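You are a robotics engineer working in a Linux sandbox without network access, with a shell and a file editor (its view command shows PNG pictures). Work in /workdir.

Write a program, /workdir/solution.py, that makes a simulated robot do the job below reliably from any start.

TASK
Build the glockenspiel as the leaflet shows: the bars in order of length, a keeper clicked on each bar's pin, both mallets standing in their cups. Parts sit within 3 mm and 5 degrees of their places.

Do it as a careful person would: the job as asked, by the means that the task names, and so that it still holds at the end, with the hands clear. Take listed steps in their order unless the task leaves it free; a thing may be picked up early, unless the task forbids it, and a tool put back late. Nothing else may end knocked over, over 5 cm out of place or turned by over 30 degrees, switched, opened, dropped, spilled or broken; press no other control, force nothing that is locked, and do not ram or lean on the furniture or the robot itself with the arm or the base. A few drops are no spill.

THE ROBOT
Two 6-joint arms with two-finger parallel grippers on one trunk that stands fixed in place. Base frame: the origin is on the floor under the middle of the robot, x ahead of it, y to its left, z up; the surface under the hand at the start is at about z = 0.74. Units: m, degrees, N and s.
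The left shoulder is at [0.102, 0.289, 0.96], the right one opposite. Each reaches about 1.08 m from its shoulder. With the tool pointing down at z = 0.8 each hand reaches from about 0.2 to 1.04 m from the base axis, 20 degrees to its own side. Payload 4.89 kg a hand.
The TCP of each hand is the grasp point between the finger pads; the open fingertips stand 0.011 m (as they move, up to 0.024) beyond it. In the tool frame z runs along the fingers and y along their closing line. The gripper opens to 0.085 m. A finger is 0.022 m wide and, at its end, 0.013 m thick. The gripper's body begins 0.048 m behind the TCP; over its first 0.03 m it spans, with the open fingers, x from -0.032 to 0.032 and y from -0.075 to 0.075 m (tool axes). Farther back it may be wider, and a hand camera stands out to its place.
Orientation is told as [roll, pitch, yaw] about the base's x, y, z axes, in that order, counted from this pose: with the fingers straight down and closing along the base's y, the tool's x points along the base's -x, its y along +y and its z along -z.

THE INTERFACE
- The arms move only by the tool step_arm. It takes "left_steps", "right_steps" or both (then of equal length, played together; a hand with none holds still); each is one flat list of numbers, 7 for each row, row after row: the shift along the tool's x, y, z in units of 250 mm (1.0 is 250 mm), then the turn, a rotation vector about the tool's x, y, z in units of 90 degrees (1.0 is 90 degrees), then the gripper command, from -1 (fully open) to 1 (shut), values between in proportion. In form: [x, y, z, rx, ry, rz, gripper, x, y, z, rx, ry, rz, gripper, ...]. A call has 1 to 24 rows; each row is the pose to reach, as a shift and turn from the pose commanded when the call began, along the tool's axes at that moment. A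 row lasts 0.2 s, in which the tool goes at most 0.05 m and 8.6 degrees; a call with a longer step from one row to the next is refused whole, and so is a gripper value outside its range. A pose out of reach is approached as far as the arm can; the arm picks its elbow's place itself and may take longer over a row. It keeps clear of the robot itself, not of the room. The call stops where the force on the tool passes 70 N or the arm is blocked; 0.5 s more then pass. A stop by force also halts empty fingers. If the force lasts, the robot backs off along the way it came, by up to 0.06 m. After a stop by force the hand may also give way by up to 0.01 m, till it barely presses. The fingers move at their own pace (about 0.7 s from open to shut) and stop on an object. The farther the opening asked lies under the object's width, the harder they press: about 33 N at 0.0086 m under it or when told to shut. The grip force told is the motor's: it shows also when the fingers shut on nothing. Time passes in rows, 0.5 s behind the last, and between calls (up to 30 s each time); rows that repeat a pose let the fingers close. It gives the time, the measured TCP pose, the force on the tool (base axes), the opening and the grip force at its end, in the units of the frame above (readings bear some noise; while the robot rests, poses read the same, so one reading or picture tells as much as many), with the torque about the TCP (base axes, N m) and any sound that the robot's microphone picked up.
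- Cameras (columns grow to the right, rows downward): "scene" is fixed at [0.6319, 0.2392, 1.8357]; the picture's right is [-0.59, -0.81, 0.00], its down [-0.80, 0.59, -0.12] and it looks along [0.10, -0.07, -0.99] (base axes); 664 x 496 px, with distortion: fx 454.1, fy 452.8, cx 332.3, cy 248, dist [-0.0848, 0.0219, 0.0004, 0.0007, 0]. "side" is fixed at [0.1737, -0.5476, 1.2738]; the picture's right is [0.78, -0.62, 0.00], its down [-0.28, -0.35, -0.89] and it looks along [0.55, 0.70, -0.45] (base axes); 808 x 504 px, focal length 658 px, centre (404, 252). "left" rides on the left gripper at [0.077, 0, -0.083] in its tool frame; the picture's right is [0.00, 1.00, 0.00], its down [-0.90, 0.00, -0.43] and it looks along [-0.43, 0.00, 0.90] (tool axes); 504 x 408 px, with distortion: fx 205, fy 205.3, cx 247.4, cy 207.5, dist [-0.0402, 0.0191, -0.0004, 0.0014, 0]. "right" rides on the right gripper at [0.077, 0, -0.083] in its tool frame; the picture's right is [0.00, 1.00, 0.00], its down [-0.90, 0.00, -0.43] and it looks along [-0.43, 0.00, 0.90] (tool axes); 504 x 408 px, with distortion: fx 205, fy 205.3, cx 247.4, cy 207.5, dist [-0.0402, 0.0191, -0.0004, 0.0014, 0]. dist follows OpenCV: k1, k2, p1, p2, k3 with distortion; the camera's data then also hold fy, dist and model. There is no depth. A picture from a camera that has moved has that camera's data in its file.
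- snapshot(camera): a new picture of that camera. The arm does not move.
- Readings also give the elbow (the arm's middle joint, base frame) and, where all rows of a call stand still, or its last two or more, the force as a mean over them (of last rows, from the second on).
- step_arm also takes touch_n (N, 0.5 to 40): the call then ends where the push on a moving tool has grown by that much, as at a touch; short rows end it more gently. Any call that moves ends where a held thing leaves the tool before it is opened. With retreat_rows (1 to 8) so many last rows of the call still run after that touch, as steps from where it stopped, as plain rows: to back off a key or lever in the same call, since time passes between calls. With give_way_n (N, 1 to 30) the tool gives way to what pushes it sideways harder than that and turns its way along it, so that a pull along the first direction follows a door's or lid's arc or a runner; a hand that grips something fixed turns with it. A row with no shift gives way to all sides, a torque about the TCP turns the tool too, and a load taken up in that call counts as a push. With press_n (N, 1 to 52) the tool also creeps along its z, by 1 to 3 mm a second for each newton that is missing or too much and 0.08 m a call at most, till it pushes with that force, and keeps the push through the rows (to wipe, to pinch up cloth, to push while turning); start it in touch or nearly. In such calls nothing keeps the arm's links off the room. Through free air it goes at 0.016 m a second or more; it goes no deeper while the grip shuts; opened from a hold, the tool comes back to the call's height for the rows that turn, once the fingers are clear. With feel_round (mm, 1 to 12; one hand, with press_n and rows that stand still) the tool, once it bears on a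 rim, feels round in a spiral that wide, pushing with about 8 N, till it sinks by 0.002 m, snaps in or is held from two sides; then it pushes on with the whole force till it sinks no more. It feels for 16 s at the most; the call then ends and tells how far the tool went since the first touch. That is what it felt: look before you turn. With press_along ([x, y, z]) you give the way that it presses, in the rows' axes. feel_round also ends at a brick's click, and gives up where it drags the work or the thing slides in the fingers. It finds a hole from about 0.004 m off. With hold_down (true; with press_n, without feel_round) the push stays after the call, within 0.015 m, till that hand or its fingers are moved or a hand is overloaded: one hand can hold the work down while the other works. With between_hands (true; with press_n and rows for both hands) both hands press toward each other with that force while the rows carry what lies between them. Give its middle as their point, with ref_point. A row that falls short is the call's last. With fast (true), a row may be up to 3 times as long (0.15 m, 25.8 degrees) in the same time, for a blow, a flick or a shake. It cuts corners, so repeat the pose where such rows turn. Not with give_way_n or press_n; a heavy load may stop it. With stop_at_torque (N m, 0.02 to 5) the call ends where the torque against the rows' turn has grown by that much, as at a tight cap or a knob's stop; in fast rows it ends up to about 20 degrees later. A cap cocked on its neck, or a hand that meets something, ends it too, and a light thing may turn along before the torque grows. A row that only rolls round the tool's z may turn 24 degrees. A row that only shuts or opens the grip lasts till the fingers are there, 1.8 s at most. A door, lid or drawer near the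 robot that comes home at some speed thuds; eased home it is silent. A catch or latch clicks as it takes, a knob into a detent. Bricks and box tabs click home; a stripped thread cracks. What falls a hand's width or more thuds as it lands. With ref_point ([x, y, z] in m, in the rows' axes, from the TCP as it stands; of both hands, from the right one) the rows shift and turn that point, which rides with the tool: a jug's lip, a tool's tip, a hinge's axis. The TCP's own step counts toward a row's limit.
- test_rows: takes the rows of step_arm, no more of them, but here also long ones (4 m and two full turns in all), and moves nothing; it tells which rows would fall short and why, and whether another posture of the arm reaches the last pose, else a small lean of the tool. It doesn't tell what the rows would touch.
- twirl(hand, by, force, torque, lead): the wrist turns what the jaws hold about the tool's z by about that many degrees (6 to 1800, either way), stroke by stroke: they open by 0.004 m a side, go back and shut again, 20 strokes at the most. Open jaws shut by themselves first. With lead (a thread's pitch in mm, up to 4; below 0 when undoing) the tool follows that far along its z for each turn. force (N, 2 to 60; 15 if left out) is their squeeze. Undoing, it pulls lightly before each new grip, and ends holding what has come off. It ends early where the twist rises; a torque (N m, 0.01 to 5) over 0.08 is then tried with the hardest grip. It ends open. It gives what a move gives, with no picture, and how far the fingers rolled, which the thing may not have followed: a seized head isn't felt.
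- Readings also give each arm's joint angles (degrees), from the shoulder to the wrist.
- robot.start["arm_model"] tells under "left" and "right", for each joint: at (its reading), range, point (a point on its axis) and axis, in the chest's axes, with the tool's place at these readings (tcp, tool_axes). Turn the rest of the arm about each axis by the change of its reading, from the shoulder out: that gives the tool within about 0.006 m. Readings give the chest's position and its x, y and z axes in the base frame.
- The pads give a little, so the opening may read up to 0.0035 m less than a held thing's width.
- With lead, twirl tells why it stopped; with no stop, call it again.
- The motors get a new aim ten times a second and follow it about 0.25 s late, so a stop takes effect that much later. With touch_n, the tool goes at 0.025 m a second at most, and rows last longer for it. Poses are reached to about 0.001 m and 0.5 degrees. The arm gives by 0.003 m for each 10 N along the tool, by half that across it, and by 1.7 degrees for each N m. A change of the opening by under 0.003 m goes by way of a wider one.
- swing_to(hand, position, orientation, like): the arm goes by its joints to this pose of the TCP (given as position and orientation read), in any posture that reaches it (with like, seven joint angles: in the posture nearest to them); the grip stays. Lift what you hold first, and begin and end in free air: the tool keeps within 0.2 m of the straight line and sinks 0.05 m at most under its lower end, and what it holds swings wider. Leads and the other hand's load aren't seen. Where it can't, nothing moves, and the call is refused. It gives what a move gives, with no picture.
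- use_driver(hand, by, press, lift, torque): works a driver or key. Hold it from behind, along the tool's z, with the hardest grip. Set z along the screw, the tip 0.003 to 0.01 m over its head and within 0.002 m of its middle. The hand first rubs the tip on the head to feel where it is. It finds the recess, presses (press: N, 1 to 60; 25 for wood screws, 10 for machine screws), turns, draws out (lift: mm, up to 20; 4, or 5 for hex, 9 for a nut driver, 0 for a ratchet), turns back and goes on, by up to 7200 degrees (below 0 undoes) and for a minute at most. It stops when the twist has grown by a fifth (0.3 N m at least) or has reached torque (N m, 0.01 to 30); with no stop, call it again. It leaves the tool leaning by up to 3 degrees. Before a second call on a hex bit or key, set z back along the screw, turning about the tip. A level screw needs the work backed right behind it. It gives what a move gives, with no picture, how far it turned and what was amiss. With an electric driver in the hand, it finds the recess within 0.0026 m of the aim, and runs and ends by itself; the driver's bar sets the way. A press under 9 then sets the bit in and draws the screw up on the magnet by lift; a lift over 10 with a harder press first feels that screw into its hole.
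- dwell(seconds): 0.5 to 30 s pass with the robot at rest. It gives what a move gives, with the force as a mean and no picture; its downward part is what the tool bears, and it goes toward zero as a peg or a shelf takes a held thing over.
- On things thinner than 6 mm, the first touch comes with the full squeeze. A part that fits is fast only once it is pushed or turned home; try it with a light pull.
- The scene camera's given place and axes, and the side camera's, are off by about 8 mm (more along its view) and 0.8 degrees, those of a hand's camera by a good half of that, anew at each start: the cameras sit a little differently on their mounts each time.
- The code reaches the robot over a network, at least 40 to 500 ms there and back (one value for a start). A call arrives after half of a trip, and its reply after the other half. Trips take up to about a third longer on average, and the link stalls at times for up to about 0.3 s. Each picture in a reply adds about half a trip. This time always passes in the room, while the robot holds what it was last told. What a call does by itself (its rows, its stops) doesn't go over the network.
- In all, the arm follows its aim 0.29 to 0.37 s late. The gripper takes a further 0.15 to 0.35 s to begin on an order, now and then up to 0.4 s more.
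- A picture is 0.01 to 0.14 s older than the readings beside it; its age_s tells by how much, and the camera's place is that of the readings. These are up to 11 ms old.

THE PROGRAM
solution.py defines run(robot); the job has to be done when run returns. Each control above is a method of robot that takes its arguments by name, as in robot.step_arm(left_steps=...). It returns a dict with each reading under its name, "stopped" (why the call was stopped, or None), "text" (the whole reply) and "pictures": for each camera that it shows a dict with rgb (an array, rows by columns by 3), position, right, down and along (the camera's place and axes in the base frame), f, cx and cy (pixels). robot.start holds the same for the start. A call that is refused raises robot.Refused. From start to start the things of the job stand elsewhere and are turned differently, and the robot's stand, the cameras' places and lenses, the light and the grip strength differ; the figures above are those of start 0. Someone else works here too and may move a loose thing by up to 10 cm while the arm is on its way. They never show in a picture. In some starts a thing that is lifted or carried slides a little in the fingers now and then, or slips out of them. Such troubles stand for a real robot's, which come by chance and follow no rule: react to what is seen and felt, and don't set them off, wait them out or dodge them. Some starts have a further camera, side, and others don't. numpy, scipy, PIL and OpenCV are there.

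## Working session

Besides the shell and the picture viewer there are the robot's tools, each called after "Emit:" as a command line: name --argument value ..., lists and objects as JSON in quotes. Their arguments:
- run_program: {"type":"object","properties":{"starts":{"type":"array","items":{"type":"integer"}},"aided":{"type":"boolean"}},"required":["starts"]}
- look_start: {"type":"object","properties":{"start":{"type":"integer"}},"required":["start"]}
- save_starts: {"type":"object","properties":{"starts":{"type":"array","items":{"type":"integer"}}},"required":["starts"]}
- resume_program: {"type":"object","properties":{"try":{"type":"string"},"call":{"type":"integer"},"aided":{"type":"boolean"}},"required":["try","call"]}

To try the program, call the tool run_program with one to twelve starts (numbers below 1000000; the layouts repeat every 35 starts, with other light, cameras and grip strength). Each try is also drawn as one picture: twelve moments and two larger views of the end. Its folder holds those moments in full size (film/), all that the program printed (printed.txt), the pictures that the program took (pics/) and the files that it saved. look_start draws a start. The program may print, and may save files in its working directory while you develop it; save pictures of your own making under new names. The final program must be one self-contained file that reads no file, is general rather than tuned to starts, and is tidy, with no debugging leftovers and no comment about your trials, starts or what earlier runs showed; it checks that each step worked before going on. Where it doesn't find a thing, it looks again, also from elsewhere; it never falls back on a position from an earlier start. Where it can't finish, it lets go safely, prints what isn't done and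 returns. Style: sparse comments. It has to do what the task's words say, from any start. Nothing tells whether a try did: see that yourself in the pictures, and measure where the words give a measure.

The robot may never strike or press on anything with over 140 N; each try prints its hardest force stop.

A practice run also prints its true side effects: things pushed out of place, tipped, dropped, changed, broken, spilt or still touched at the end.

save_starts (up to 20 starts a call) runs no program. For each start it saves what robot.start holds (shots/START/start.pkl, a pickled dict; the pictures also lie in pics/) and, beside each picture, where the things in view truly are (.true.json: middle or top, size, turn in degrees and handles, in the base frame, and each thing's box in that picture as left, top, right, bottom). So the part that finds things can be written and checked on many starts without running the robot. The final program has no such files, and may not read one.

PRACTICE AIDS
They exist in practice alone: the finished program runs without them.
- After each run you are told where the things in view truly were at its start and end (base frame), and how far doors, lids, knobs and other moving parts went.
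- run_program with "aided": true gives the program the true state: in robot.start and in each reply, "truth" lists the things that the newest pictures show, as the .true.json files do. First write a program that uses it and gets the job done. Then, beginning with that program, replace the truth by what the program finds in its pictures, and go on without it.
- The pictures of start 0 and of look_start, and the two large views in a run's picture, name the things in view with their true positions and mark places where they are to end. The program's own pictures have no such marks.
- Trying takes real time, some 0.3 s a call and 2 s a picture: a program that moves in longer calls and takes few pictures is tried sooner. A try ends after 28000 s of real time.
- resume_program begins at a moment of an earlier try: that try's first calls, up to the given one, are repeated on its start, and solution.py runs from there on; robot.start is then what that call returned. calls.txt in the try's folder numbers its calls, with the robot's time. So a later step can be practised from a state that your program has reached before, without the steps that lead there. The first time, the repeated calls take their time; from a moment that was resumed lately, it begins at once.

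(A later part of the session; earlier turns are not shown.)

```bash
cd /workdir && cat src/h_plan.py
```

```text
# ---------------------------------------------------------------- choosing grips

class Grip:
    """The tool's pose in a part's frame, with a point of the part `depth` behind the fingertips."""

    def __init__(self, cost, point, R, width, opening, depth, slide=0.0, tolerance=3.2, rolls=((0, 0),)):
        self.cost, self.width, self.opening, self.tolerance = cost, width * MM, opening * MM, tolerance * MM
        self.tool = Pose(np.array(point) * MM - R @ [slide * MM, 0, fingertip(self.width) - depth * MM], R)
        self.rolls = rolls  # cost and roll of each way to lay the part down again

    def corners(self):
        return self.tool([[x * 11 * MM, 0, fingertip(self.width)] for x in (1, -1)])


def depth_for(R, reach, slide=0.0):
    """The depth at which the lowest corner of the fingertips is `reach` under the point."""
    return (reach - 11 * abs(R[2, 0]) - slide * R[2, 0]) / -R[2, 2]


def rail_grips():
    for yaw, pitch, along, opening in itertools.product((0, 180), (10, 0, -15, 25), (45, 20, 0, -25, 70), (26, 21)):
        R = tool_axes(yaw, pitch)
        cost = abs(pitch - 10) / 3 + abs(along - 45) / 4 + (26 - opening)
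        yield Grip(cost, [along * np.sign(R[0, 0]), 0, 8], R, 16, opening, depth_for(R, 5.8))


def bar_grips():
    ways = itertools.product((0, 180), (0, -12, -22, 12), (0, -15, 15, -30, 30), (36, 31), (7.3, 4.8))
    for yaw, pitch, along, opening, reach in ways:
        R = tool_axes(yaw, pitch)
        cost = yaw / 40 + abs(pitch) / 3 + abs(along) / 4 + (36 - opening) + (7.3 - reach)
        yield Grip(cost, [along, 0, 0], R, 26, opening, depth_for(R, reach))


def mallet_grips():
    for pitch, along, opening, reach in itertools.product((45, 52, 38, 60), (45, 50), (26, 19), (12.5, 4.8)):
        R = tool_axes(0, pitch)
        cost = abs(pitch - 47) / 3 + (along - 45) + (26 - opening) + (12.5 - reach)
        yield Grip(cost, [along + (12.5 - reach) / 2, 0, 0], R, 12, opening, depth_for(R, reach))


def loose_grips(part):
    """Grips for a stick that lies anyhow, good enough to lay it on the mat."""
    bar, rail = part.name.endswith("bar"), part.name.endswith("rail")
    for face in (0, 90, 180, -90):
        lean = wrap(-part.roll() - face)
        width, height = part.section[::-1] if face % 180 else part.section
        if abs(lean) > 58:
            continue
        for skew in {0, round(np.clip(lean, -12, 12) / 4) * 4, round(np.clip(lean, -24, 24) / 4) * 4}:
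            c, s, held = np.cos(np.radians(skew)), abs(np.sin(np.radians(skew))), min(height, 12)
            side = about(AHEAD, face + skew)
            point = part.middle / MM + about(AHEAD, face) @ UP * (height - held) / 2
            tip = np.sign(face) * 25 if bar and face % 180 else 0
            rolls = [(35 * (face == 180) + 35 * (rail and face != 0), tip - face - skew)]
            for yaw, pitch, along, spare in itertools.product((0, 180), (0, 15, -15, 30), (0, 16.5, -16.5, 33, -33), (10, 5)):
                R = tool_axes(yaw, pitch)
                tilt = angle(part.pose.R @ side @ R[:, 2], -UP)
                cost = tilt / 3 + abs(skew) / 3 + abs(along) / 5 + (10 - spare) + 4 * (face % 180 > 0)
                yield Grip(cost, point + along * AHEAD, side @ R, width, width * c + held * s + spare,
                           depth_for(R, (held * c + width * s) / 2 - 1.3), tolerance=3.2 + skew ** 2 / 150, rolls=rolls)


def pin_grips(rail):
    """Grips by a pin, to set a rail up that lies on its side."""
    side = np.sign(rail.roll())
    for x, pitch in itertools.product(PINS[rail.colour][3:-3], (12, 0)):
        R = about(AHEAD, -90 * side) @ tool_axes(90 * side, -pitch)
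        rolls = [(abs(end - 55) / 4, side * (90 - pitch - end)) for end in (55, 61, 48)]
        yield Grip(abs(x) / 4 + (12 - pitch) / 4, [x, 0, 25.5], R, 4, 12, depth_for(tool_axes(0, pitch), 5.5), rolls=rolls)


def flip_grips(bar):
    """Slanting grips for a bar that lies on its face."""
    for yaw, pitch, spare in itertools.product((0, 180), (45, 38, 52, -32), (10, 5)):
        R = tool_axes(yaw, pitch)
        along = np.sign(R[0, 2]) * (45 - bar.length / MM / 2)
        yield Grip(abs(abs(pitch) - 45) / 4 + (10 - spare), [along, 0, -6], about(AHEAD, 180) @ R, 26, 26 + spare,
                   depth_for(R, 4.8), rolls=None)


def flip_way(bar, grip):
    """The bar's far end stands on the mat, just past upright, and the bar pivots down between the pads."""
    pinch = max(grip.corners(), key=lambda corner: corner[2]) * [1, 0, 0] + bar.middle
    lever = bar.length / 2 - np.sign(grip.tool.R[0, 2]) * pinch[0]
    pitch, way = np.degrees(np.arcsin(-grip.tool.R[2, 0])), []
    for k in np.linspace(1, 0, 7):
        R = about(LEFT, 15 + k * (90 - abs(pitch))) @ tool_axes(180 * (pitch > 0))
        point = about(LEFT, -75 * k) @ AHEAD * lever - AHEAD * (bar.length / 2 + 0.02 * k)
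        pose = Pose(point - R @ grip.tool.inv()(pinch), R)
        way.append(pose.raised(max(0.0, 3 * MM - Solids(hand_boxes(grip.width)).lowest(pose))))
    return way


def stick_ways(part, grip):
    """Ways to lay a stick on the mat, as costs and tool poses."""
    if grip.rolls is None:
        yield 0, flip_way(part, grip)
    for cost, roll in grip.rolls or ():
        pose = Pose(R=about(AHEAD, roll)) @ Pose(-part.middle)
        tool = pose.raised(-Solids(part.bulk).lowest(pose)) @ grip.tool
        fall = max(0.0, 1.25 * MM - Solids(hand_boxes(grip.width + 0.012)[1::4]).lowest(tool))
        if fall < 8 * MM:
            yield cost + fall / MM, [tool.raised(fall)]


def keeper_grips(keeper):
    upright = keeper.tilt % 180 == 0
    ways = itertools.product(range(0, 360, 15), (0, 10, -10, 20, -20, 30, -30, 45), (0, 4, -4, 7, -7), (24, 19))
    for yaw, pitch, slide, opening in ways:
        R = tool_axes(yaw, pitch)
        depth = depth_for(R, keeper.height / MM - 2.2, slide)
        askew = 0 if upright else abs(wrap(yaw, 90))
        if depth > (-0.5 if upright else 0.8) and (opening > 19 or not askew):
            cost = abs(pitch) / 6 + abs(slide) / 1.5 + 2 * max(0, 2.5 - depth) + askew ** 2 / 60 + (24 - opening)
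            yield Grip(cost + abs(wrap(keeper.pose.yaw + yaw)) / 90, [0, 0, 0], R, 13, opening, depth, slide)


def keeper_ways(keeper, grip):
    """Ways to set a keeper down, the cheaper the fewer moves it takes from there."""
    for pitch in (0, 20, -20, 35, -38, 45, 54, 61):
        turn = tool_axes(0, pitch) @ grip.tool.R.T
        tilt, under = angle(turn @ keeper.axis, UP), -(keeper.points @ turn[2]).min()
        fall = max(0.5 * MM, 1.6 * MM - (grip.corners() @ turn[2]).min() - under)
        moves = max(0, tilt - 12) / 50 if tilt < 30 else 1.3 if 60 < tilt < 122 else 2.4
        if fall < 6 * MM:
            yield 25 * moves + 1.5 * fall / MM + abs(pitch) / 20, [Pose(UP * (under + fall), turn) @ grip.tool]


class Plan:
    def __init__(self, hand, grip, site, way, spread):
        self.hand, self.grip, self.site, self.way, self.opening = hand, grip, site, way, grip.width + spread


class Planner:
    """Finds the cheapest hand, grip and goal that keep the hand clear and within reach."""

    def __init__(self, room, hands):
        self.room, self.hands = room, hands

    def penalty(self, hand, body, pose, things):
        if body.gap(pose, self.room.ground()) < 0.9 * MM:
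            return np.inf
        gap = np.inf
        for height in (0, 0.012, 0.03, 0.06):
            gap = min(gap, body.gap(withdrawn(pose, min(height, 0.03)).raised(max(0.0, height - 0.03)), things))
            if gap < 0.2 * MM:
                return np.inf
        q = hand.kin.solve(pose, 14)
        if q is None or not hand.reaches(pose.at_height(max(0.86, pose.p[2] + 0.04))):
            return np.inf
        return 1.5 * max(0.0, 4 - gap / MM) ** 2 + max(0.0, 30 - q[2]) / 4

    def plan(self, part, grips, sites, ways=None, spread=6 * MM, limit=200.0, ignore=None):
        """Sites come with their costs; `ways` gives the costs and tool poses there for a grip."""
        things = self.room.solids(part, ignore)
        holders = [hand for hand in self.hands if hand.load is part]
        busy = max(self.hands, key=lambda hand: dist(hand.aim.p, hand.home.p))
        sites, best, known = sorted(sites, key=lambda s: s[0]), (limit, None), {}

        def penalty(hand, pose, width, opening):
            key = (hand.name, opening, *pose.p.round(4), *pose.R.round(2).ravel())
            if key not in known:
                known[key] = self.penalty(hand, Solids(hand_boxes(width, opening)), pose, things)
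            return known[key]

        for grip in sorted(grips, key=lambda grip: grip.cost) if sites else ():
            for hand in holders or self.hands:
                cost = grip.cost + 4 * (hand is not busy)
                if not holders and cost + sites[0][0] < best[0]:
                    cost += penalty(hand, part.pose @ grip.tool, grip.width, grip.opening)
                if cost + sites[0][0] >= best[0]:
                    continue
                for (effort, way), (extra, site) in itertools.product(ways(part, grip) if ways else [(0, [grip.tool])], sites):
                    total = cost + effort + extra
                    for pose in way:
                        if total < best[0]:
                            total += penalty(hand, site @ pose, grip.width, grip.width + spread) / len(way)
                    if total < best[0]:
                        best = (total, Plan(hand, grip, site, [site @ pose for pose in way], spread))
        self.cost = best[0]
        return best[1]

    def free_sites(self, part, near):
        """Clear places on the mat, close to a point and to where both hands reach."""
        room, half = self.room, getattr(part, "length", 0.0) / 2
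        spots = grid(np.arange(-144, 145, 18), np.arange(-330, 331, 30), 0) * MM
        yaws = np.array([0, 45, -45, 90, -90, 135, -135, 180])
        ways = np.c_[np.cos(np.radians(yaws)), np.sin(np.radians(yaws)), 0 * yaws]
        lines = spots[:, None, None] + ways[:, None] * np.linspace(-half, half, 11 if half else 1)[:, None]
        points = room.mat.pose(lines)
        clear = np.min([box.distance(points) for box in room.boxes(part, room.mat)], axis=(0, 3))
        clear = np.minimum(clear, ([0.19, 0.39] - np.abs(lines[..., :2])).min((2, 3)))
        spots = room.mat.pose(spots)
        far = 25 * np.linalg.norm(spots[:, :2] - [0.8, 0.12], axis=1) + 8 * np.linalg.norm(spots[:, :2] - near[:2], axis=1)
        cost, chosen = far[:, None] + 150 * np.maximum(0.055 - clear, 0) + np.abs(yaws) / 60, []
        for i, k in zip(*np.unravel_index(np.argsort(cost, axis=None), cost.shape)):
            if clear[i, k] > 0.019 and sum(k == m for _, m in chosen) < 4 and all(
                    k != m or dist(spots[i], spots[j]) > 0.05 for j, m in chosen):
                chosen.append((i, k))
        return [(cost[i, k], flat(*spots[i], yaws[k] + room.mat.pose.yaw)) for i, k in chosen]

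    def shove(self, part):
        """A hand and the two ends of a push, with shut fingers, that moves a stick along its length."""
        things, body, load = self.room.solids(part), Solids(hand_boxes(0.0)), Solids(part.boxes())
        middle, best = part.pose(part.middle), (np.inf, None)
        for hand, sign, yaw, length in itertools.product(self.hands, (1, -1), (0, 180), (0.11, 0.075, 0.04)):
            way = sign * unit(part.pose.R[:, 0] * [1, 1, 0])
            end = middle - sign * part.pose.R[:, 0] * part.length / 2
            start = Pose(end - 0.018 * way + UP * (fingertip(0.0) - 1.3 * MM), tool_axes(bearing(way) + yaw))
            stop = start.shifted(way * (length + 7 * MM))
            gaps = [load.gap(Pose(way * length * k), things) for k in (0, 0.25, 0.5, 0.75, 1)]
            if min(gaps) > min(gaps[0], 0) - MM and self.room.mat.boxes()[0].covers(middle + way * length, -0.02):
                cost = sum(self.penalty(hand, body, pose, things) for pose in (start, stop)) - 400 * length
                best = min(best, (cost, (hand, start, stop)), key=lambda b: b[0])
        return best[1]
```

```bash
cd /workdir && cat src/i_job.py
```

```text
# ---------------------------------------------------------------- the job

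def note(*words):
    pass


class Job:
    SWEEP = [(0.68, 0.06, 0, 15), (0.92, 0.08, -10, 5), (0.92, 0.36, 0, 5), (0.68, 0.36, 0, 15)]

    def __init__(self, robot):
        self.room = Room()
        self.hands = [Hand(robot, "right", self.room), Hand(robot, "left", self.room)]
        self.hands[0].other, self.hands[1].other = self.hands[::-1]
        self.planner = Planner(self.room, self.hands)
        self.pinned = [None] * 8

    # ------------------------------------------------------------ looking

    def sweep(self, hand, variant=0):
        """Pictures of the hand's half of the table; each variant looks from other sides."""
        views = []
        for x, y, yaw, pitch in self.SWEEP:
            views += hand.watch([x, 0.06 + hand.side * (y + 0.04), TABLE_Z], 0.31,
                                (hand.side * (yaw + (0, 70, -70, 130)[variant]), pitch))
        return views

    def calibrate(self, hand, wide):
        bars = [(bar, bar.pose) for bar in self.room.bars if bar.pose]
        for bar in [] if bars else self.room.bars:
            options = [o for view in wide for o in bar.pattern.search([view], TABLE, bar.height)[:1]]
            score, pose = max(options, key=lambda o: o[0])
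            bars += [(bar, pose)] * int(score > 0.6)
        if len(bars) < 3:
            raise Trouble("the bars are not to be seen")
        middle = np.median([pose.p for _, pose in bars], axis=0)
        bars = sorted(bars, key=lambda b: dist(b[1].p, middle))
        views = list(wide)
        for angles in ([(-90, 10), (-25, -15), (35, 20), (95, 0)], [(-60, -10), (0, 25), (65, -10)]):
            views += hand.watch(middle, 0.21, *angles)
            if hand.calibrate(views, [b for b in bars if dist(b[1].p, middle) < 0.2]):
                return views
        raise Trouble(f"the {hand.name} camera could not be calibrated")

    def survey(self):
        room, wide, views, region = self.room, [], [], TABLE
        for hand in self.hands:
            own = self.sweep(hand)
            hand.grey = mat_grey(own)
            for view in own:
                view.adjust(hand.mount, hand.grey)
            views += self.calibrate(hand, own)
            note("calibrated", hand.name, calibrate.info[:3], hand.bias / MM)
            wide += own
            for bar in room.bars:
                if not bar.pose and room.locate(bar, wide, region):
                    middle = np.median([other.pose.p for other in room.bars if other.pose], axis=0)
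                    region = Box([-290, -290, 0], [290, 290, 0], Pose(middle))
        if not room.locate(room.frame, wide):
            self.find(room.frame)
        if not room.locate_furniture(wide):
            raise Trouble("the mat is not to be seen")
        for part in room.bars + room.rails + room.mallets:
            if not part.pose or not room.mat.boxes()[0].covers(part.pose.p):
                room.locate(part, wide, room.mat.boxes()[0])
        room.note_racks()
        room.spot_keepers(views)
        for part in room.bars + room.rails + room.mallets:
            if not part.pose:
                self.find(part)
        note("survey", [(t.name, round(getattr(t, "value", 0), 2)) for t in room.things() if getattr(t, "value", 2) < 1.4], len(room.keepers))

    def watch(self, target, distance, *angles):
        """Pictures of a place, by the hand that is better placed for it."""
        def awkward(hand):
            far = dist(target[:2], hand.kin.points[0, :2] + [0, 0.13 * hand.side])
            return (far > 0.8) * far + 0.05 * (dist(hand.aim.p, hand.home.p) < 0.02) - bool(hand.load)
        for hand in sorted(self.hands, key=awkward):
            views = hand.watch(target, distance, *angles)
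            if views:
                return views
        raise Trouble("no camera gets to see the place")

    def look_round(self, point, distance):
        return self.watch(self.room.surface(point), distance, (-75, -8), (0, 32), (75, -8))

    def find(self, part):
        """Looks for a part round its last place, then on the whole table."""
        room, loose = self.room, isinstance(part, Stick)
        last = part.pose and part.pose(part.middle)
        for search in range(last is None, 3):
            part.pose = None
            if search:
                views, region = [view for hand in self.hands for view in self.sweep(hand, search - 1)], TABLE
            else:
                views, region = self.look_round(last, 0.21 if loose else 0.3), Box([-210] * 3, [210] * 3, Pose(last))
            if not room.locate(part, views, region, loose):
                continue
            if loose and (search or dist(part.pose(part.middle)[:2], last[:2]) > 0.05):
                views = self.watch(part.pose(part.middle), 0.2, (-75, -8), (0, 32), (75, -8))
            if room.settle(part, views) if loose else room.refit(part, self.look_round(part.pose.p, 0.25)):
                part.astray = False
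                note("found", part.name, search, part.pose, part.fit.share, getattr(part, "marks", ""))
                return
        part.pose = None
        raise Trouble(f"the {part.name} is not to be seen")

    def check_frame(self, views, hiding=()):
        """Keeps the frame and what sits on it up to date; False if it has moved."""
        room, whole = self.room, Shape()
        group = [part for part in [*room.bars, room.frame, *room.rails] if part.fitted or part is room.frame]
        places = {part: room.frame.pose.inv() @ part.pose for part in room.things() if part.fitted or part in group}
        for part in group:
            whole.include(part.shape, places[part])
        before = room.frame.pose
        fit = Fit(whole, before, views, freedom(1.5, 1.5, 1.0, rz=0.4), hiding=room.hiding(room.frame, *group) + list(hiding))
        pose = fit.pose
        note("frame", fit.share, fit.count, fit.change[:3] / MM)
        try:
            if fit.share < 0.53 and fit.count > 20:
                pose = before
                for part in set(places) - {group[0]}:
                    part.pose = None
                self.find(group[0])
                pose = group[0].pose @ places[group[0]].inv()
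        finally:
            for part, place in places.items():
                part.pose = flat(*pose.p[:2], np.clip(pose.p[2], MAT_Z - 1.5 * MM, MAT_Z + 1.5 * MM), pose.yaw) @ place
        for rail in room.rails:
            if rail.fitted:
                room.refit(rail, views, freedom(0.5, 0.7, rz=0.2), hiding, (2.5, 1.5))
        return same(before, room.frame.pose, 2 * MM, 1.0)

    # ------------------------------------------------------------ moving parts

    def fetch(self, part, plan):
        hand, grip, planned = plan.hand, plan.grip, part.pose
        hand.opening, hand.plan = grip.opening, plan
        hand.travel(withdrawn(planned @ grip.tool, 0.03))
        if not self.room.refit(part, [hand.look()], freedom(3, 3) if isinstance(part, Keeper) else LYING):
            part.astray = True
            raise Trouble(f"the {part.name} is not where it was")
        note("pre", part.name, part.fit.share, planned.inv() @ part.pose)
        if not same(planned, part.pose, 3 * MM, 3):
            part.astray = True
            raise Trouble(f"the {part.name} has moved")
        pick = part.pose @ grip.tool
        hand.move(withdrawn(pick, 0.015), speed=0.06)
        if hand.lower(pick, 5, 0.02) > 2.5 * MM:
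            hand.move(withdrawn(pick, 0.03), speed=0.06)
            part.astray = True
            raise Trouble(f"the fingers met something at the {part.name}")
        hand.take(part, grip)
        note("took", hand.width, grip.tool.inv() @ hand.hold.inv())
        if not hand.move(withdrawn(hand.aim, 0.014), speed=0.025, touch_n=8):
            hand.move(pick, speed=0.025, touch_n=8)
            hand.release(grip.opening)
            part.astray = True
            raise Trouble(f"the {part.name} is stuck")

    def hover(self, hand, seat, height):
        """Carries the load to a height over its seat, and sees how it lies in the fingers by then."""
        part = hand.load
        for _ in range(4):
            hand.travel((seat() @ hand.hold.inv()).raised(height))
            view, before = hand.look(), hand.hold
            if isinstance(part, Stick):
                held = hand.pose @ hand.hold
                fits = [Fit(part.shape, held, [view], spread, reaches, pivot=hand.pose) for spread, reaches in
                        ((freedom(1, 0.4, 0.3, 0.1, 0.2, 0.4), (3, 2, 1.5)), (freedom(5, 0.5, 4, 0.2, 4, 0.5), (9, 6, 3, 2, 1.5)))]
                slid = fits[1].closeness > fits[0].closeness + 0.14 and not same(fits[0].pose, fits[1].pose, 2 * MM, 1.5)
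                fit = fits[slid]
                note("held", slid, [(f.share, f.closeness, f.count, f.change[:3] / MM, np.degrees(f.change[3:])) for f in fits])
                if fit.share > 0.45:
                    hand.hold = hand.pose.inv() @ fit.pose
            if self.check_frame([view], part.boxes(hand.pose @ hand.hold)) and same(before, hand.hold, 2.5 * MM, 2):
                return seat() @ hand.hold.inv()
        raise Trouble(f"the {part.name} does not come to rest over its place")

    def insert(self, hand, place, above, depth, radius=4):
        """Threads the load on from `above` its place down to `depth` over it."""
        hand.steady(place.raised(above))
        note("steady", (hand.pose.p - place.p) / MM)
        left = hand.lower(place.raised(depth - 1 * MM), 4)
        note("lowered", left, hand.force)
        if left > 3.5 * MM:
            left = hand.lower(place.raised(depth - 1 * MM), 8)
            note("lowered again", left, hand.force)
        if left > 3.5 * MM:
            hand.feel(9, radius)
            left = hand.pose.p[2] - place.p[2] - depth + MM
            note("felt", left, (hand.pose.p - place.p) / MM, hand.stopped)
        if left > 3.5 * MM:
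            hand.move(hand.aim.at_height(place.p[2] + above + 3 * MM), speed=0.04)
            raise Trouble(f"the {hand.load.name} does not go on")

    def set_down(self, plan):
        hand, (first, *rest), part = plan.hand, plan.way, plan.hand.load
        hand.travel(first.raised(0.013))
        hand.lower(first, 3, 0.02)
        note("set down", (hand.pose.p - first.p) / MM, hand.force)
        if rest:
            hand.move(*rest, speed=0.025, touch_n=15)
            note("pivoted", (hand.pose.p - rest[-1].p) / MM, hand.force, hand.width)
        hand.release(plan.opening)
        part.astray = True
        if isinstance(part, Stick):
            part.pose = plan.site.raised(0.005) @ Pose(-part.middle)

    def put_away(self, hand):
        """Lays what the hand holds on the mat."""
        part = hand.load
        ways = keeper_ways if isinstance(part, Keeper) else stick_ways
        plan = self.planner.plan(part, [hand.plan.grip], self.planner.free_sites(part, hand.pose.p), ways, 0.01)
        if plan:
            self.set_down(plan)
        else:
            hand.lower(hand.aim.at_height(TABLE_Z + 0.02), 3, 0.025)
            hand.release(hand.held_width + 0.01)
            part.astray = True

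    def lay_out(self, part, clear_way=True):
        """Gets a stick out of a narrow place, or nearer to lying face up."""
        room, planner = self.room, self.planner
        grips, roll = list(loose_grips(part)), abs(part.roll())
        if part in room.bars and roll > 160:
            grips += flip_grips(part)
        if part in room.rails and 60 < roll < 125:
            grips += pin_grips(part)
        middle = part.pose(part.middle)
        sites = planner.free_sites(part, middle)
        plan = planner.plan(part, grips, sites, stick_ways, 0.012)
        if plan:
            note("lay out", part.name, plan.hand.name, planner.cost, part.pose @ plan.grip.tool, plan.way[0], len(plan.way))
            self.fetch(part, plan)
            return self.set_down(plan)
        for other in room.bars + room.rails + room.mallets if clear_way else ():
            if (other is not part and other.pose and not other.fitted and other.boxes()[0].distance(middle) < 0.07
                    and planner.plan(part, grips, sites, stick_ways, 0.012, ignore=other)):
                self.lay_out(other, False)
                return self.find(other)
        shove = planner.shove(part)
        part.astray = True
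        if not shove:
            raise Trouble(f"no hand gets at the {part.name}")
        hand, start, stop = shove
        note("shove", start, stop)
        hand.opening = 0.0
        hand.travel(start.raised(0.02))
        if hand.lower(start, 4, 0.02) < 3 * MM:
            hand.move(stop, speed=0.025, touch_n=6)
            part.pose = part.pose.shifted(hand.pose.p - start.p)
        hand.move(hand.aim.shifted(4 * MM * unit(start.p - stop.p)), hand.aim.raised(0.03), speed=0.06)

    def grasp(self, part, grips, seats, spread):
        """Gets a stick into a hand that can bring it to one of the seats; None if it sits there already."""
        grips = list(grips)
        for hand in self.hands:
            if hand.load is part:
                return hand
        for _ in range(6):
            if part.astray or not part.pose:
                self.find(part)
            if part in self.room.rails:
                part.pose = min((part.pose, part.turned(part.pose, 180)), key=seats[0][1].turn_to)
            plan = part.pose.tilt < 32 and self.planner.plan(part, grips, seats, spread=spread, limit=60)
            if plan:
                note("plan", part.name, plan.hand.name, self.planner.cost, plan.grip.tool)
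                self.fetch(part, plan)
                return plan.hand
            self.lay_out(part)
        raise Trouble(f"no hand gets the {part.name} to its place")

    def confirm(self, part, seat, views):
        """Checks that a part sits in its place; if it does not seem to, it will be looked for."""
        part.pose = seat
        hiding = self.room.hiding(part, self.room.frame)
        fit = Fit(part.shape, seat, views, freedom(3, 3, 2, 1.5, 1.5, 3), hiding=hiding)
        note("confirm", part.name, fit.share, fit.count, fit.change[:3] / MM, np.degrees(fit.change[3:]))
        part.fitted = fit.share > 0.55 and same(seat, fit.pose.raised(-0.3 * fit.change[2]), 2.8 * MM, 3.5)
        part.astray = not part.fitted
        if part.fitted and part not in self.room.mallets:
            self.room.refit(part, views, freedom(2, 2, rz=1), reaches=(3, 2, 1.5))

    def landed(self, part, seat):
        """Looks for a part that went astray; True if it sits in its place."""
        if part.astray and not any(hand.load for hand in self.hands):
            if part in self.room.mallets:
                last = part.pose
                self.confirm(part, seat, self.watch(seat(part.middle), 0.3, (-40, -10), (40, -10)))
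                if part.fitted:
                    return True
                part.pose = last
            self.find(part)
            if part in self.room.rails:
                part.pose = min((part.pose, part.turned(part.pose, 180)), key=seat.turn_to)
            part.fitted = same(part.pose, seat, 2.5 * MM, 3.5)
            if part.fitted:
                part.pose = flat(*part.pose.p[:2], seat.p[2], part.pose.yaw)
        return part.fitted

    # ------------------------------------------------------------ the leaflet's steps

    def mount_rail(self, i):
        room = self.room
        rail, seat = room.rails[i], lambda: room.frame.pose @ RAIL_SEATS[i]
        if self.landed(rail, seat()):
            return
        hand = self.grasp(rail, rail_grips(), [(0, seat())], 6 * MM)
        self.insert(hand, self.hover(hand, seat, 0.018), 0.0115, 0)
        hand.release(0.022)
        views = hand.watch(seat().p, 0.2, (0, 5))
        self.check_frame(views, rail.boxes())
        self.confirm(rail, seat(), views)

    def pin(self, i, rail=0):
        """Where the pin of a bar stands on the red rail's underside, or the same place on the green rail."""
        return self.room.rails[rail].pose(AHEAD * PINS["red"][i] * MM)

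    def bar_seat(self, i):
        return flat(*self.pin(i), bearing(self.pin(i) - self.pin(i, 1))) @ Pose(np.array([-BAR_HOLE[i], 0, BAR_TOP]) * MM)

    def lay_bar(self, i):
        bar, seat = self.room.bars[i], lambda: self.bar_seat(i)
        if self.landed(bar, seat()):
            return
        hand = self.grasp(bar, bar_grips(), [(0, seat().raised(0.012))], 6 * MM)
        place = self.hover(hand, seat, 0.022)
        # The fingers are too thick for the gaps, so they stop above the other bars.
        drop = seat().p[2] + 2.4 * MM - Solids(finger_boxes(hand.width)).lowest(place)
        self.insert(hand, place, 0.017, min(drop, 0.0125))
        hand.release(0.033)
        self.confirm(bar, seat(), [hand.look()])

    def next_keeper(self):
        """A loose keeper, freshly looked at; one that was just handled comes first."""
        room = self.room
        for search in range(4):
            while loose := [k for k in room.keepers if not k.fitted and k.tries < 9]:
                keeper = min(loose, key=lambda k: dist(k.pose.p, [0.78, 0.15, MAT_Z]) + 2 * (k.tries // 5) - k.astray)
                keeper.tries += 1
                room.keepers.remove(keeper)
                keeper.pose = keeper.pose.at_height(room.surface(keeper.pose.p)[2] + 6 * MM) if keeper.astray else keeper.pose
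                room.keepers.append(keeper)
                astray, spot = keeper.astray, keeper.pose.p
                views = self.watch(spot, 0.135, (-50, -10), (50, -10))
                found = room.examine(keeper, views)
                note("keeper", found, keeper.pose, [(round(o[0], 2), o[1], round(o[2].pose.yaw)) for o in keeper.options[:4]], keeper.options[0][2].share)
                if not found:
                    room.keepers.remove(keeper)
                known = list(room.keepers)
                room.spot_keepers(views, anywhere=astray and not found)
                if found:
                    return keeper
                if astray and not set(room.keepers) - set(known):
                    room.spot_keepers(self.look_round(spot, 0.27), anywhere=True)
                for other in set(room.keepers) - set(known):
                    other.astray = astray
            room.spot_keepers([view for hand in self.hands for view in self.sweep(hand, search)], anywhere=search > 0)
        raise Trouble("no loose keeper is to be seen")

    def grasp_keeper(self, seats):
        """Gets a keeper into a hand, closed end up; one that lies otherwise is set up on the mat first."""
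        def square(keeper, grip):
            return [(0, [flat(0, 0, 0, -bearing(np.cross(grip.tool.R[:, 1], UP))) @ grip.tool])]
        for hand in self.hands:
            if hand.load:
                return hand
        for _ in range(6):
            keeper = self.next_keeper()
            grips = list(keeper_grips(keeper))
            plan = keeper.tilt == 0 and self.planner.plan(keeper, grips, seats, square, limit=45)
            if plan:
                note("plan keeper", plan.hand.name, self.planner.cost, keeper.pose @ plan.grip.tool, plan.way[0])
                self.fetch(keeper, plan)
                return plan.hand
            plan = self.planner.plan(keeper, grips, self.planner.free_sites(keeper, keeper.pose.p), keeper_ways, 0.01)
            if not plan:
                keeper.tries += 4
                raise Trouble("no hand gets at a keeper")
            note("stage", plan.hand.name, self.planner.cost, keeper.pose @ plan.grip.tool, plan.way[0])
            self.fetch(keeper, plan)
            self.set_down(plan)
        raise Trouble("a keeper does not stand up")

    def click_keeper(self, i):
        seat = lambda yaw: flat(*self.pin(i) + UP * KEEPER_SEAT * MM, yaw)
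        hand = self.grasp_keeper([(abs(abs(yaw) - 85) / 30, seat(yaw)) for yaw in (90, -90, 60, -60, 30, -30, 0, 120, -120)])
        keeper, plan = hand.load, hand.plan
        yaw = (plan.way[0] @ plan.grip.tool.inv()).yaw
        place = self.hover(hand, lambda: seat(yaw), 0.013)
        hand.steady(place.raised(0.0085))
        note("steady", (hand.pose.p - place.p) / MM)
        hand.lower(place.raised(-0.003), 7, 0.008)
        note("lowered", (hand.pose.p - place.p) / MM, hand.force)
        if "snap" not in hand.text:
            hand.feel(14, 5)
            note("felt", (hand.pose.p - place.p) / MM, hand.stopped)
        if "snap" not in hand.text and hand.move(hand.aim.at_height(place.p[2] + 0.013), speed=0.006, touch_n=3):
            self.put_away(hand)
            raise Trouble("a keeper did not click")
        hand.release(0.019)
        keeper.rest(0, seat(0))
        keeper.fitted, self.pinned[i] = True, keeper

    def mallet_seat(self, i, yaw=0.0):
        return self.room.frame.pose @ Pose(CUPS[i] - UP * 0.028, about(UP, yaw) @ about(LEFT, -90))

    def stand_mallet(self, i):
        room = self.room
        mallet = room.mallets[i]
        if self.landed(mallet, self.mallet_seat(i)):
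            return
        seats = [(abs(yaw) / 10, self.mallet_seat(i, yaw)) for yaw in (0, 25, -25, 50, -50, 80)]
        hand = self.grasp(mallet, mallet_grips(), seats, 10 * MM)
        yaw = wrap(bearing(-hand.plan.site.R[:, 2]) - room.frame.pose.yaw)
        self.insert(hand, self.hover(hand, lambda: self.mallet_seat(i, yaw), 0.036), 0.031, 0)
        hand.release(0.024)
        mallet.pose, mallet.fitted = self.mallet_seat(i, yaw), True

    def inspect(self):
        """Looks at all that sits on the frame and could still have been disturbed."""
        room, frame = self.room, self.room.frame
        standing = any(mallet.fitted for mallet in room.mallets)
        spots = [[0, -0.17, 0.1]] if standing else []
        views = [view for spot in [*spots, [0, -0.07, 0.05], [0, 0.07, 0.05]]
                 for view in self.watch(frame.pose(spot), 0.3 if standing else 0.2, (0, 5))]
        self.check_frame(views)
        seats = [(rail, frame.pose @ seat) for rail, seat in zip(room.rails, RAIL_SEATS) if not any(b.fitted for b in room.bars)]
        seats += [(bar, self.bar_seat(i)) for i, bar in enumerate(room.bars) if bar.fitted and not self.pinned[i]]
        seats += [(mallet, self.mallet_seat(i)) for i, mallet in enumerate(room.mallets)]
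        for part, seat in seats:
            if part.fitted:
                self.confirm(part, seat, views)
        for i, keeper in enumerate(self.pinned):
            if keeper:
                note("pinned", i, room.blackness(keeper.pose.p, views))
            if keeper and min(room.blackness(keeper.pose.p, views), default=0) > 0.8:
                keeper.fitted, keeper.astray, self.pinned[i] = False, True, None

    def open_steps(self):
        """What is still to do, in the leaflet's order: words, action, number and whether it can be taken yet."""
        room = self.room
        based = all(rail.fitted for rail in room.rails)
        return ([(f"mount the {r.name}", self.mount_rail, i, True) for i, r in enumerate(room.rails) if not r.fitted]
                + [(f"lay the {b.name}", self.lay_bar, i, based) for i, b in enumerate(room.bars) if not b.fitted]
                + [(f"click a keeper on the {b.name}", self.click_keeper, i, b.fitted)
                   for i, b in enumerate(room.bars) if not self.pinned[i]]
                + [(f"stand mallet {i + 1} in its cup", self.stand_mallet, i, True)
                   for i, m in enumerate(room.mallets) if not m.fitted])

    def empty_hands(self):
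        for hand in self.hands:
            if hand.load:
                self.put_away(hand)

    def work(self):
        """Tries each step till it works, and inspects the work after each kind of step."""
        self.survey()
        tries, last, held = collections.Counter(), None, 0
        while True:
            step = next(((action, i) for _, action, i, ready in self.open_steps() if ready and tries[action, i] < 12), None)
            if last and (not step or step[0] != last[0]):
                step = (self.inspect,)
            if not step:
                return
            tries[step] += 1
            try:
                if held > 1 or step != last:
                    self.empty_hands()
                note("state", step[0].__name__, step[1:])
                step[0](*step[1:])
            except Trouble as trouble:
                print(f"Setback: {trouble}.")
            held = (held + 1) * any(hand.load for hand in self.hands)
            last = step if step[1:] else None

    def leave(self):
        """Lets go of what is held and takes both hands out of the way."""
        for action in (self.empty_hands, *(hand.park for hand in self.hands)):
            try:
                action()
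            except Trouble as trouble:
                print(f"Setback: {trouble}.")


def run(robot):
    job = Job(robot)
    try:
        job.work()
    except Trouble as trouble:
        print(f"Giving up: {trouble}.")
    job.leave()
    left = [words for words, *_ in job.open_steps()]
    print("Not done: " + "; ".join(left) + "." if left else "The glockenspiel is built.")
```

```bash
cd /workdir && cat dev_tail.py sm.py res.py dv.py ed.py mk.sh; cat x2.py; cat t8.py; ls runs
```

```text
# ---- development only
import pickle, traceback, builtins
np.set_printoptions(suppress=True, precision=2, linewidth=200)
Pose.__repr__ = lambda P: f"<{(P.p*1e3).round(1)} {Rotation.from_matrix(P.R if P.R[2,2]>0 else P.R@DOWNWARD).as_euler('ZYX',degrees=True).round(1)}{'' if P.R[2,2]>0 else 'v'}>"
LOG, LINES, CLOCK, STATES, JOB = [], [], [0, 0], {}, []
def _fmt(w):
    if isinstance(w, (float, np.floating)): return f"{w:.4g}"
    if isinstance(w, (list, tuple)): return "[" + " ".join(map(_fmt, w)) + "]"
    return str(w)
_P = lambda P: P and (P.p.tolist(), P.R.tolist())
def _state(j):
    r = j.room
    return dict(things=[(t.name, _P(t.pose), getattr(t, "tilt", None), bool(t.fitted), bool(t.astray)) for t in r.things()],
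        racks=[(b.low.tolist(), b.high.tolist(), _P(b.pose)) for b in r.racks], pinned=[k and r.keepers.index(k) for k in j.pinned],
        hands=[(_P(h.mount), [float(g) for g in h.grey], h.bias.tolist(), float(h.opening)) for h in j.hands])
def note(*words):
    LINES.append(f"c{CLOCK[1]} t{CLOCK[0]:.0f} v{len(LOG)} " + " ".join(map(_fmt, words)))
    if not any(h.load for h in JOB[0].hands): STATES[CLOCK[1]] = _state(JOB[0])
def print(*words):
    note("PRINT", *words)
    if not str(words[0]).startswith("Setback") or "slipped" not in words[0]: builtins.print(f"c{CLOCK[1]}", *words)
class Spy:
    def __init__(self, robot): self.robot, self.start = robot, robot.start
    def __getattr__(self, name):
        def call(**k):
            r = getattr(self.robot, name)(**k); CLOCK[1] += 1; CLOCK[0] = r.get("t", CLOCK[0]); self.last = r
            if r.get("stopped") and "touch_n" not in k and "press_n" not in k: LINES.append(f"c{CLOCK[1]} STOP " + r["stopped"][:90])
            for l in r["text"].splitlines():
                if l.startswith("heard"): LINES.append(f"c{CLOCK[1]} " + l)
            return r
        return call
_look, _init = Hand.look, Job.__init__
def look(self):
    v = _look(self); r = self.robot.last; p = dict(r["pictures"][self.name])
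    p["rgb"] = cv2.imencode(".png", np.asarray(p["rgb"], np.uint8))[1]
    LOG.append(dict(cam=self.name, picture=p, tool=(self.pose.p, self.pose.R, self.width), mount=(self.mount.p, self.mount.R), grey=self.grey, truth=r.get("truth"),
                    room=[(t.name, t.pose and (t.pose.p, t.pose.R), getattr(t, "tilt", None), t.fitted) for t in self.room.things()],
                    hold=self.load and (self.load.name, self.hold.p, self.hold.R), call=CLOCK[1]))
    return v
def init(self, robot): _init(self, robot); JOB.append(self)
Hand.look, Job.__init__ = look, init
def restore(j, s):
    r = j.room; Q = lambda P: P and Pose(*P)
    r.keepers = [Keeper(t[2], None) for t in s["things"][16:]]
    for t, (_, P, tilt, fitted, astray) in zip(r.things(), s["things"]): t.pose, t.fitted, t.astray = Q(P), fitted, astray
    r.racks = [Box(a, b, Q(P), 1.0) for a, b, P in s["racks"]]
    j.pinned[:] = [None if k is None else r.keepers[k] for k in s["pinned"]]
    for h, (M, grey, bias, opening) in zip(j.hands, s["hands"]):
        h.mount, h.grey, h.bias, h.opening = Q(M), grey, np.array(bias), opening
        h.pose = h.aim = h.pose.shifted(h.bias)
RESUME = None
_run = run
def run(robot):
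    spy = Spy(robot)
    if RESUME:
        spy.start = {**RESUME["start"], **robot.start}; CLOCK[1] = RESUME["call"]
        Job.survey = lambda j: restore(j, RESUME["state"])
    try: _run(spy)
    except Exception: builtins.print(traceback.format_exc()[-900:])
    pickle.dump(LOG, open("log.pkl", "wb")); open("notes.txt", "w").write("\n".join(LINES) + "\n")
    start = {k: spy.start[k] for k in ("arm_model", "chest position", "chest axes")}
    pickle.dump((start, STATES), open("states.pkl", "wb"))
"""sm.py run [start]: anomalies of a run"""
import sys,glob,re
n=int(sys.argv[1])
for d in sorted(glob.glob(f'runs/{n:03d}_start{sys.argv[2] if len(sys.argv)>2 else "*"}')):
    print('=====',d)
    try: L=open(d+'/notes.txt').read().splitlines()
    except Exception: print('no notes'); continue
    step=''
    for l in L:
        w=l.split(); k=w[3] if len(w)>3 and w[1][0]=='t' else w[1]
        if k=='state': step=''.join(w[4:]); continue
        num=lambda i: float(w[i].strip('[]'))
        show=k in('PRINT','STOP','found','felt','survey','stage','lay','shove','pivoted','heard:','odd') and 'heard: snap' not in l
        if k=='lowered' and w[4]=='again': show=True
        if k=='frame' and num(4)<0.5: show=True
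        if k=='held' and w[4]=='True': show=True
        if k=='keeper' and (w[4]=='False' or num(-1)<0.7): show=True
        if k=='confirm' and float(re.search(r' (0\.\d+|0|1) ',l[20:]).group(1))<0.62: show=True
        if show: print(step[:4]+step[-3:],l[:170])
"""res.py run start call [extra.py]: builds solution.py that resumes at that call"""
import sys,pickle,glob,os,json,numpy as np
n,s,c=map(int,sys.argv[1:4]); d=glob.glob(f'runs/{n:03d}_start{s}')[0]
start,S=pickle.load(open(d+'/states.pkl','rb'))
R=json.loads(json.dumps(dict(start=start,state=S[c],call=c),default=lambda a:np.asarray(a).tolist()))
open('my/resume.py','w').write(f"RESUME = {R!r}\n"+(open(sys.argv[4]).read() if len(sys.argv)>4 else ''))
os.system('./mk.sh my/resume.py'); print(d)
import pickle,sys,glob,time
for f in sorted(glob.glob('/workdir/src/[a-z]_*.py')): exec(compile(open(f).read(),f,'exec'))
from mont import mont
np.set_printoptions(suppress=True,precision=4,linewidth=170)
def load(run): return pickle.load(open(f'/workdir/runs/{run}/log.pkl','rb'))
def ps(P): return f"{(P.p*1e3).round(1)} yaw {P.yaw:.2f} tilt {P.tilt:.1f}"
def views(L,cam,mount=Pose(),grey=None):
    V=[]
    for o in L:
        if o['cam']!=cam: continue
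        v=View(o['pictures'][cam],mount,tool=Pose(*o['tool'][:2]),fingers=finger_boxes(o['tool'][2])); v.tag=o['tag']; V.append(v)
    g=mat_grey(V[:4]) if grey is None else grey
    for v in V: v.grey=np.float32(g)
    return V
def orth(v,O,ex,ey,nx,ny,res):
    a,b=np.meshgrid((np.arange(nx)-nx//2)*res,(np.arange(ny)-ny//2)*res)
    P=np.array(O)+a[...,None]*np.array(ex)+b[...,None]*np.array(ey)
    uv=v.project(P).astype(np.float32)
    return np.clip(cv2.remap(v.rgb,uv,None,cv2.INTER_CUBIC),0,255).astype(np.uint8)
def draw(v,items,s=3,box=None,hiding=(),gamma=0.8):
    im=cv2.resize(np.clip(255*(v.rgb/255)**gamma,0,255).astype(np.uint8),None,fx=s,fy=s,interpolation=cv2.INTER_CUBIC)
    for shape,pose in items:
        m=Match(v,shape,pose,2,hiding)
        for p,e,w in zip(v.project(pose(m.points)),m.offset,m.weight):
            c=(0,255,0) if abs(e)<0.7 and w>0.3 else (255,0,255)
            cv2.circle(im,tuple(int(round(a)) for a in (p+0.5)*s-0.5),1,c,-1)
    if box is not None: im=im[max(0,int(box[1]*s)):int(box[3]*s),max(0,int(box[0]*s)):int(box[2]*s)]
    return im
S12=[0,1,3,8,10,16,18,27,28,32,33,34]
def cviews(s,cam):
    p,R,g=pickle.load(open('/workdir/my/M12.pkl','rb'))[s,cam]; return views(load(f'011_start{s}'),cam,Pose(p,R),g)
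SLIDE=LYING
Pose.__repr__ = lambda P: f"<{(P.p*1e3).round(1)} {Rotation.from_matrix(P.R if P.R[2,2]>0 else P.R@DOWNWARD).as_euler('ZYX',degrees=True).round(1)}>"
def rpath(n,s=None): return sorted(glob.glob(f'/workdir/runs/{n:03d}_start{"*" if s is None else s}'))[0]
_L={}
def rlog(n,s=None):
    if (n,s) not in _L: _L[n,s]=pickle.load(open(rpath(n,s)+'/log.pkl','rb'))
    return _L[n,s]
def V(n,s,i):
    """i as in the notes: the picture just taken is v{i}"""
    L=rlog(n,s); o=L[i-1]; last=[e for e in L if e['cam']==o['cam']][-1]
    p=dict(o['picture']); p['rgb']=cv2.imdecode(p['rgb'],1)
    v=View(p,Pose(*last['mount']),last['grey'],Pose(*o['tool'][:2]),finger_boxes(o['tool'][2])); v.log=o; return v
def room_at(n,s,i):
    r=Room(); o=rlog(n,s)[i-1]['room']
    for t,(name,P,tilt,fitted) in zip(r.things(),o):
        t.pose=P and Pose(*P); t.fitted=fitted
    for name,P,tilt,fitted in o[16:]:
        k=Keeper(tilt,P and Pose(*P)); k.fitted=fitted; r.keepers.append(k)
    return r
def crop(v,p,half=22,s=5,gamma=0.6,gain=1.0):
    u=v.project(np.array(p,float)); im=cv2.getRectSubPix(v.rgb,(2*half,2*half),tuple(map(float,u)))
    return cv2.resize(np.uint8(np.clip(255*(gain*im/255)**gamma,0,255)),None,fx=s,fy=s,interpolation=cv2.INTER_CUBIC)
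def img(v,gamma=0.85): return np.uint8(np.clip(255*(v.rgb/255)**gamma,0,255))
class Fake:
    """ideal kinematic robot without pictures"""
    def __init__(s,start=0):
        s.start=pickle.load(open(f'/workdir/shots/{start}/start.pkl','rb')); s.r=dict(s.start); s.rows=[]; s.t=0
    def step_arm(s,**k):
        for h in s.job.hands:
            st=k.get(h.name+'_steps')
            if not st: continue
            st=np.reshape(st,(-1,7)); P=[h.aim@Pose(r[:3]*0.25,rot(r[3:6]*np.pi/2)) for r in st]
            for a,b in zip([h.aim]+P,P): assert dist(a.p,b.p)<0.05 and a.turn_to(b)<8.6,(a,b)
            s.rows+=P; s.t+=0.2*len(P)+0.7; p=P[-1]; q=h.kin.solve(p,3); assert q is not None,p
            s.r.update({h.name+'_position':p.p-h.bias,h.name+'_orientation':Rotation.from_matrix(p.R@DOWNWARD).as_euler('xyz',degrees=True),h.name+'_joint angles':np.insert(q,2,0),
                h.name+'_gripper_width':max(h.opening,h.plan.grip.width if h.plan else 0),'stopped':None,'text':'snap'})
        return s.r
def fakejob(room,start=0):
    f=Fake(start); j=Job(f); f.job=j; j.room.__dict__.update(room.__dict__)
    for h in j.hands: h.look=lambda: None; h.move(h.home)
    j.room.refit=lambda part,*a,**k: setattr(part,'fit',type('F',(),dict(share=1))) or True
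    return j,f
def note(*w): print('  ',*[round(x,3) if isinstance(x,float) else x for x in w])
def old_room(n,s,i):
    r=room_at(n,s,17)
    if n<17:
        r.note_racks(); racks=r.racks; r=room_at(n,s,i); r.racks=racks
        for rail in r.rails: rail.pose=rail.turned(rail.pose,90)
    return r
def sub(f,a,b):
    f='/workdir/src/'+[x for x in __import__('os').listdir('/workdir/src') if x.startswith(f)][0]
    s=open(f).read(); assert s.count(a)==1,(f,s.count(a),a); open(f,'w').write(s.replace(a,b))
def cut(f,a,b,new):
    """replace from a up to (not including) b"""
    f='/workdir/src/'+[x for x in __import__('os').listdir('/workdir/src') if x.startswith(f)][0]
    s=open(f).read(); assert s.count(a)==1,(f,s.count(a),a); i=s.index(a); j=s.index(b,i+1) if b else len(s); open(f,'w').write(s[:i]+new+s[j:])
#!/bin/bash
cd /workdir; cat src/[a-z]_*.py dev_tail.py $1 > solution.py; python3 -m py_compile solution.py
def work(self):
    room, planner = self.room, self.planner
    self.survey()
    def attempt(f, *a):
        note("state", f.__name__)
        try: f(*a)
        except Trouble as t: print("Setback", t); self.empty_hands()
    def tip(part, roll, grips):
        for g in grips: g.rolls = [(0, roll)]
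        def ways(part, grip):
            pose = Pose(R=about(AHEAD, roll)) @ Pose(-part.middle)
            tool = pose.raised(-Solids(part.bulk).lowest(pose)) @ grip.tool
            yield 0, [tool.raised(max(0.0, 1.5 * MM - Solids(hand_boxes(grip.width + 0.012)).lowest(tool)))]
        plan = planner.plan(part, grips, planner.free_sites(part, part.pose.p), ways, 0.012)
        if not plan: raise Trouble("no tip plan")
        self.fetch(part, plan); self.set_down(plan)
    for bar in (room.bars[0], room.bars[7]):
        bar.pose = bar.rolled(bar.pose, 180)
        attempt(self.lay_out, bar); attempt(self.find, bar)
        for _ in range(3):
            if bar.pose.tilt > 30: attempt(self.lay_out, bar); attempt(self.find, bar)
    rail = room.rails[0]
    attempt(tip, rail, 58, list(rail_grips())); attempt(self.find, rail)
    for _ in range(3):
        if rail.pose.tilt > 30: attempt(self.lay_out, rail); attempt(self.find, rail)
Job.work = work
from dv import *
import multiprocessing as mp
r=room_at(21,8,70); j,f=fakejob(r,8); r=j.room; r.keepers[:]=[k for k in r.keepers if k.fitted]
F=r.frame.pose; M=r.mat.pose
def job(a):
    x,y,tilt,yaw=a; k=Keeper(tilt,None); top=r.surface(np.array([x,y,0]))
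    z=MAT_Z if r.mat.boxes()[0].covers(np.array([x,y,0])) else TABLE_Z
    k.pose=flat(x,y,z+k.height,yaw)
    if Solids(k.boxes()).gap(Pose(UP*MM),Solids(r.boxes()))<0: return '#'
    G=sorted(keeper_grips(k),key=lambda g:g.cost); th=r.solids()
    for g in G:
        body=Solids(hand_boxes(g.width,g.opening))
        if any(j.planner.penalty(h,body,k.pose@g.tool,th)<99 for h in j.hands[::-1]): return '.' if g.cost<10 else 'o'
    return 'X'
with mp.Pool(2) as P:
  for name,pts in (('back of frame',[[F([x,y,0])[:2] for x in np.arange(0.074,0.105,0.005)] for y in (0.15,0.115,0.05,-0.05,-0.12,-0.18)]),
    ('gap',[[M([x,y,0])[:2] for y in np.arange(0.374,0.412,0.005)] for x in (-0.08,0.03,0.12)]),
    ('back',[[M([x,y,0])[:2] for x in np.arange(0.174,0.26,0.008)] for y in (-0.2,0,0.25)])):
    print(name)
    for row in pts: print('  ',*[''.join(P.map(job,[(*p,tilt,yaw) for p in row])) for tilt,yaw in ((0,0),(90,0),(90,45),(90,90))],flush=True)
print(M.inv()@r.leaflet.pose)
002_start1
004_start0
005_start17
006_start17
007_start17
008_start17
009_start17
010_start17
011_start0
011_start1
011_start10
011_start16
011_start18
011_start27
011_start28
011_start3
011_start32
011_start33
011_start34
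011_start8
012_start17
013_start17
014_start17
015_start17
016_start1
016_start16
016_start27
016_start32
016_start34
016_start8
017_start16
018_start16
019_start16
019_start17
020_start16
021_start27
021_start32
021_start34
021_start8
```

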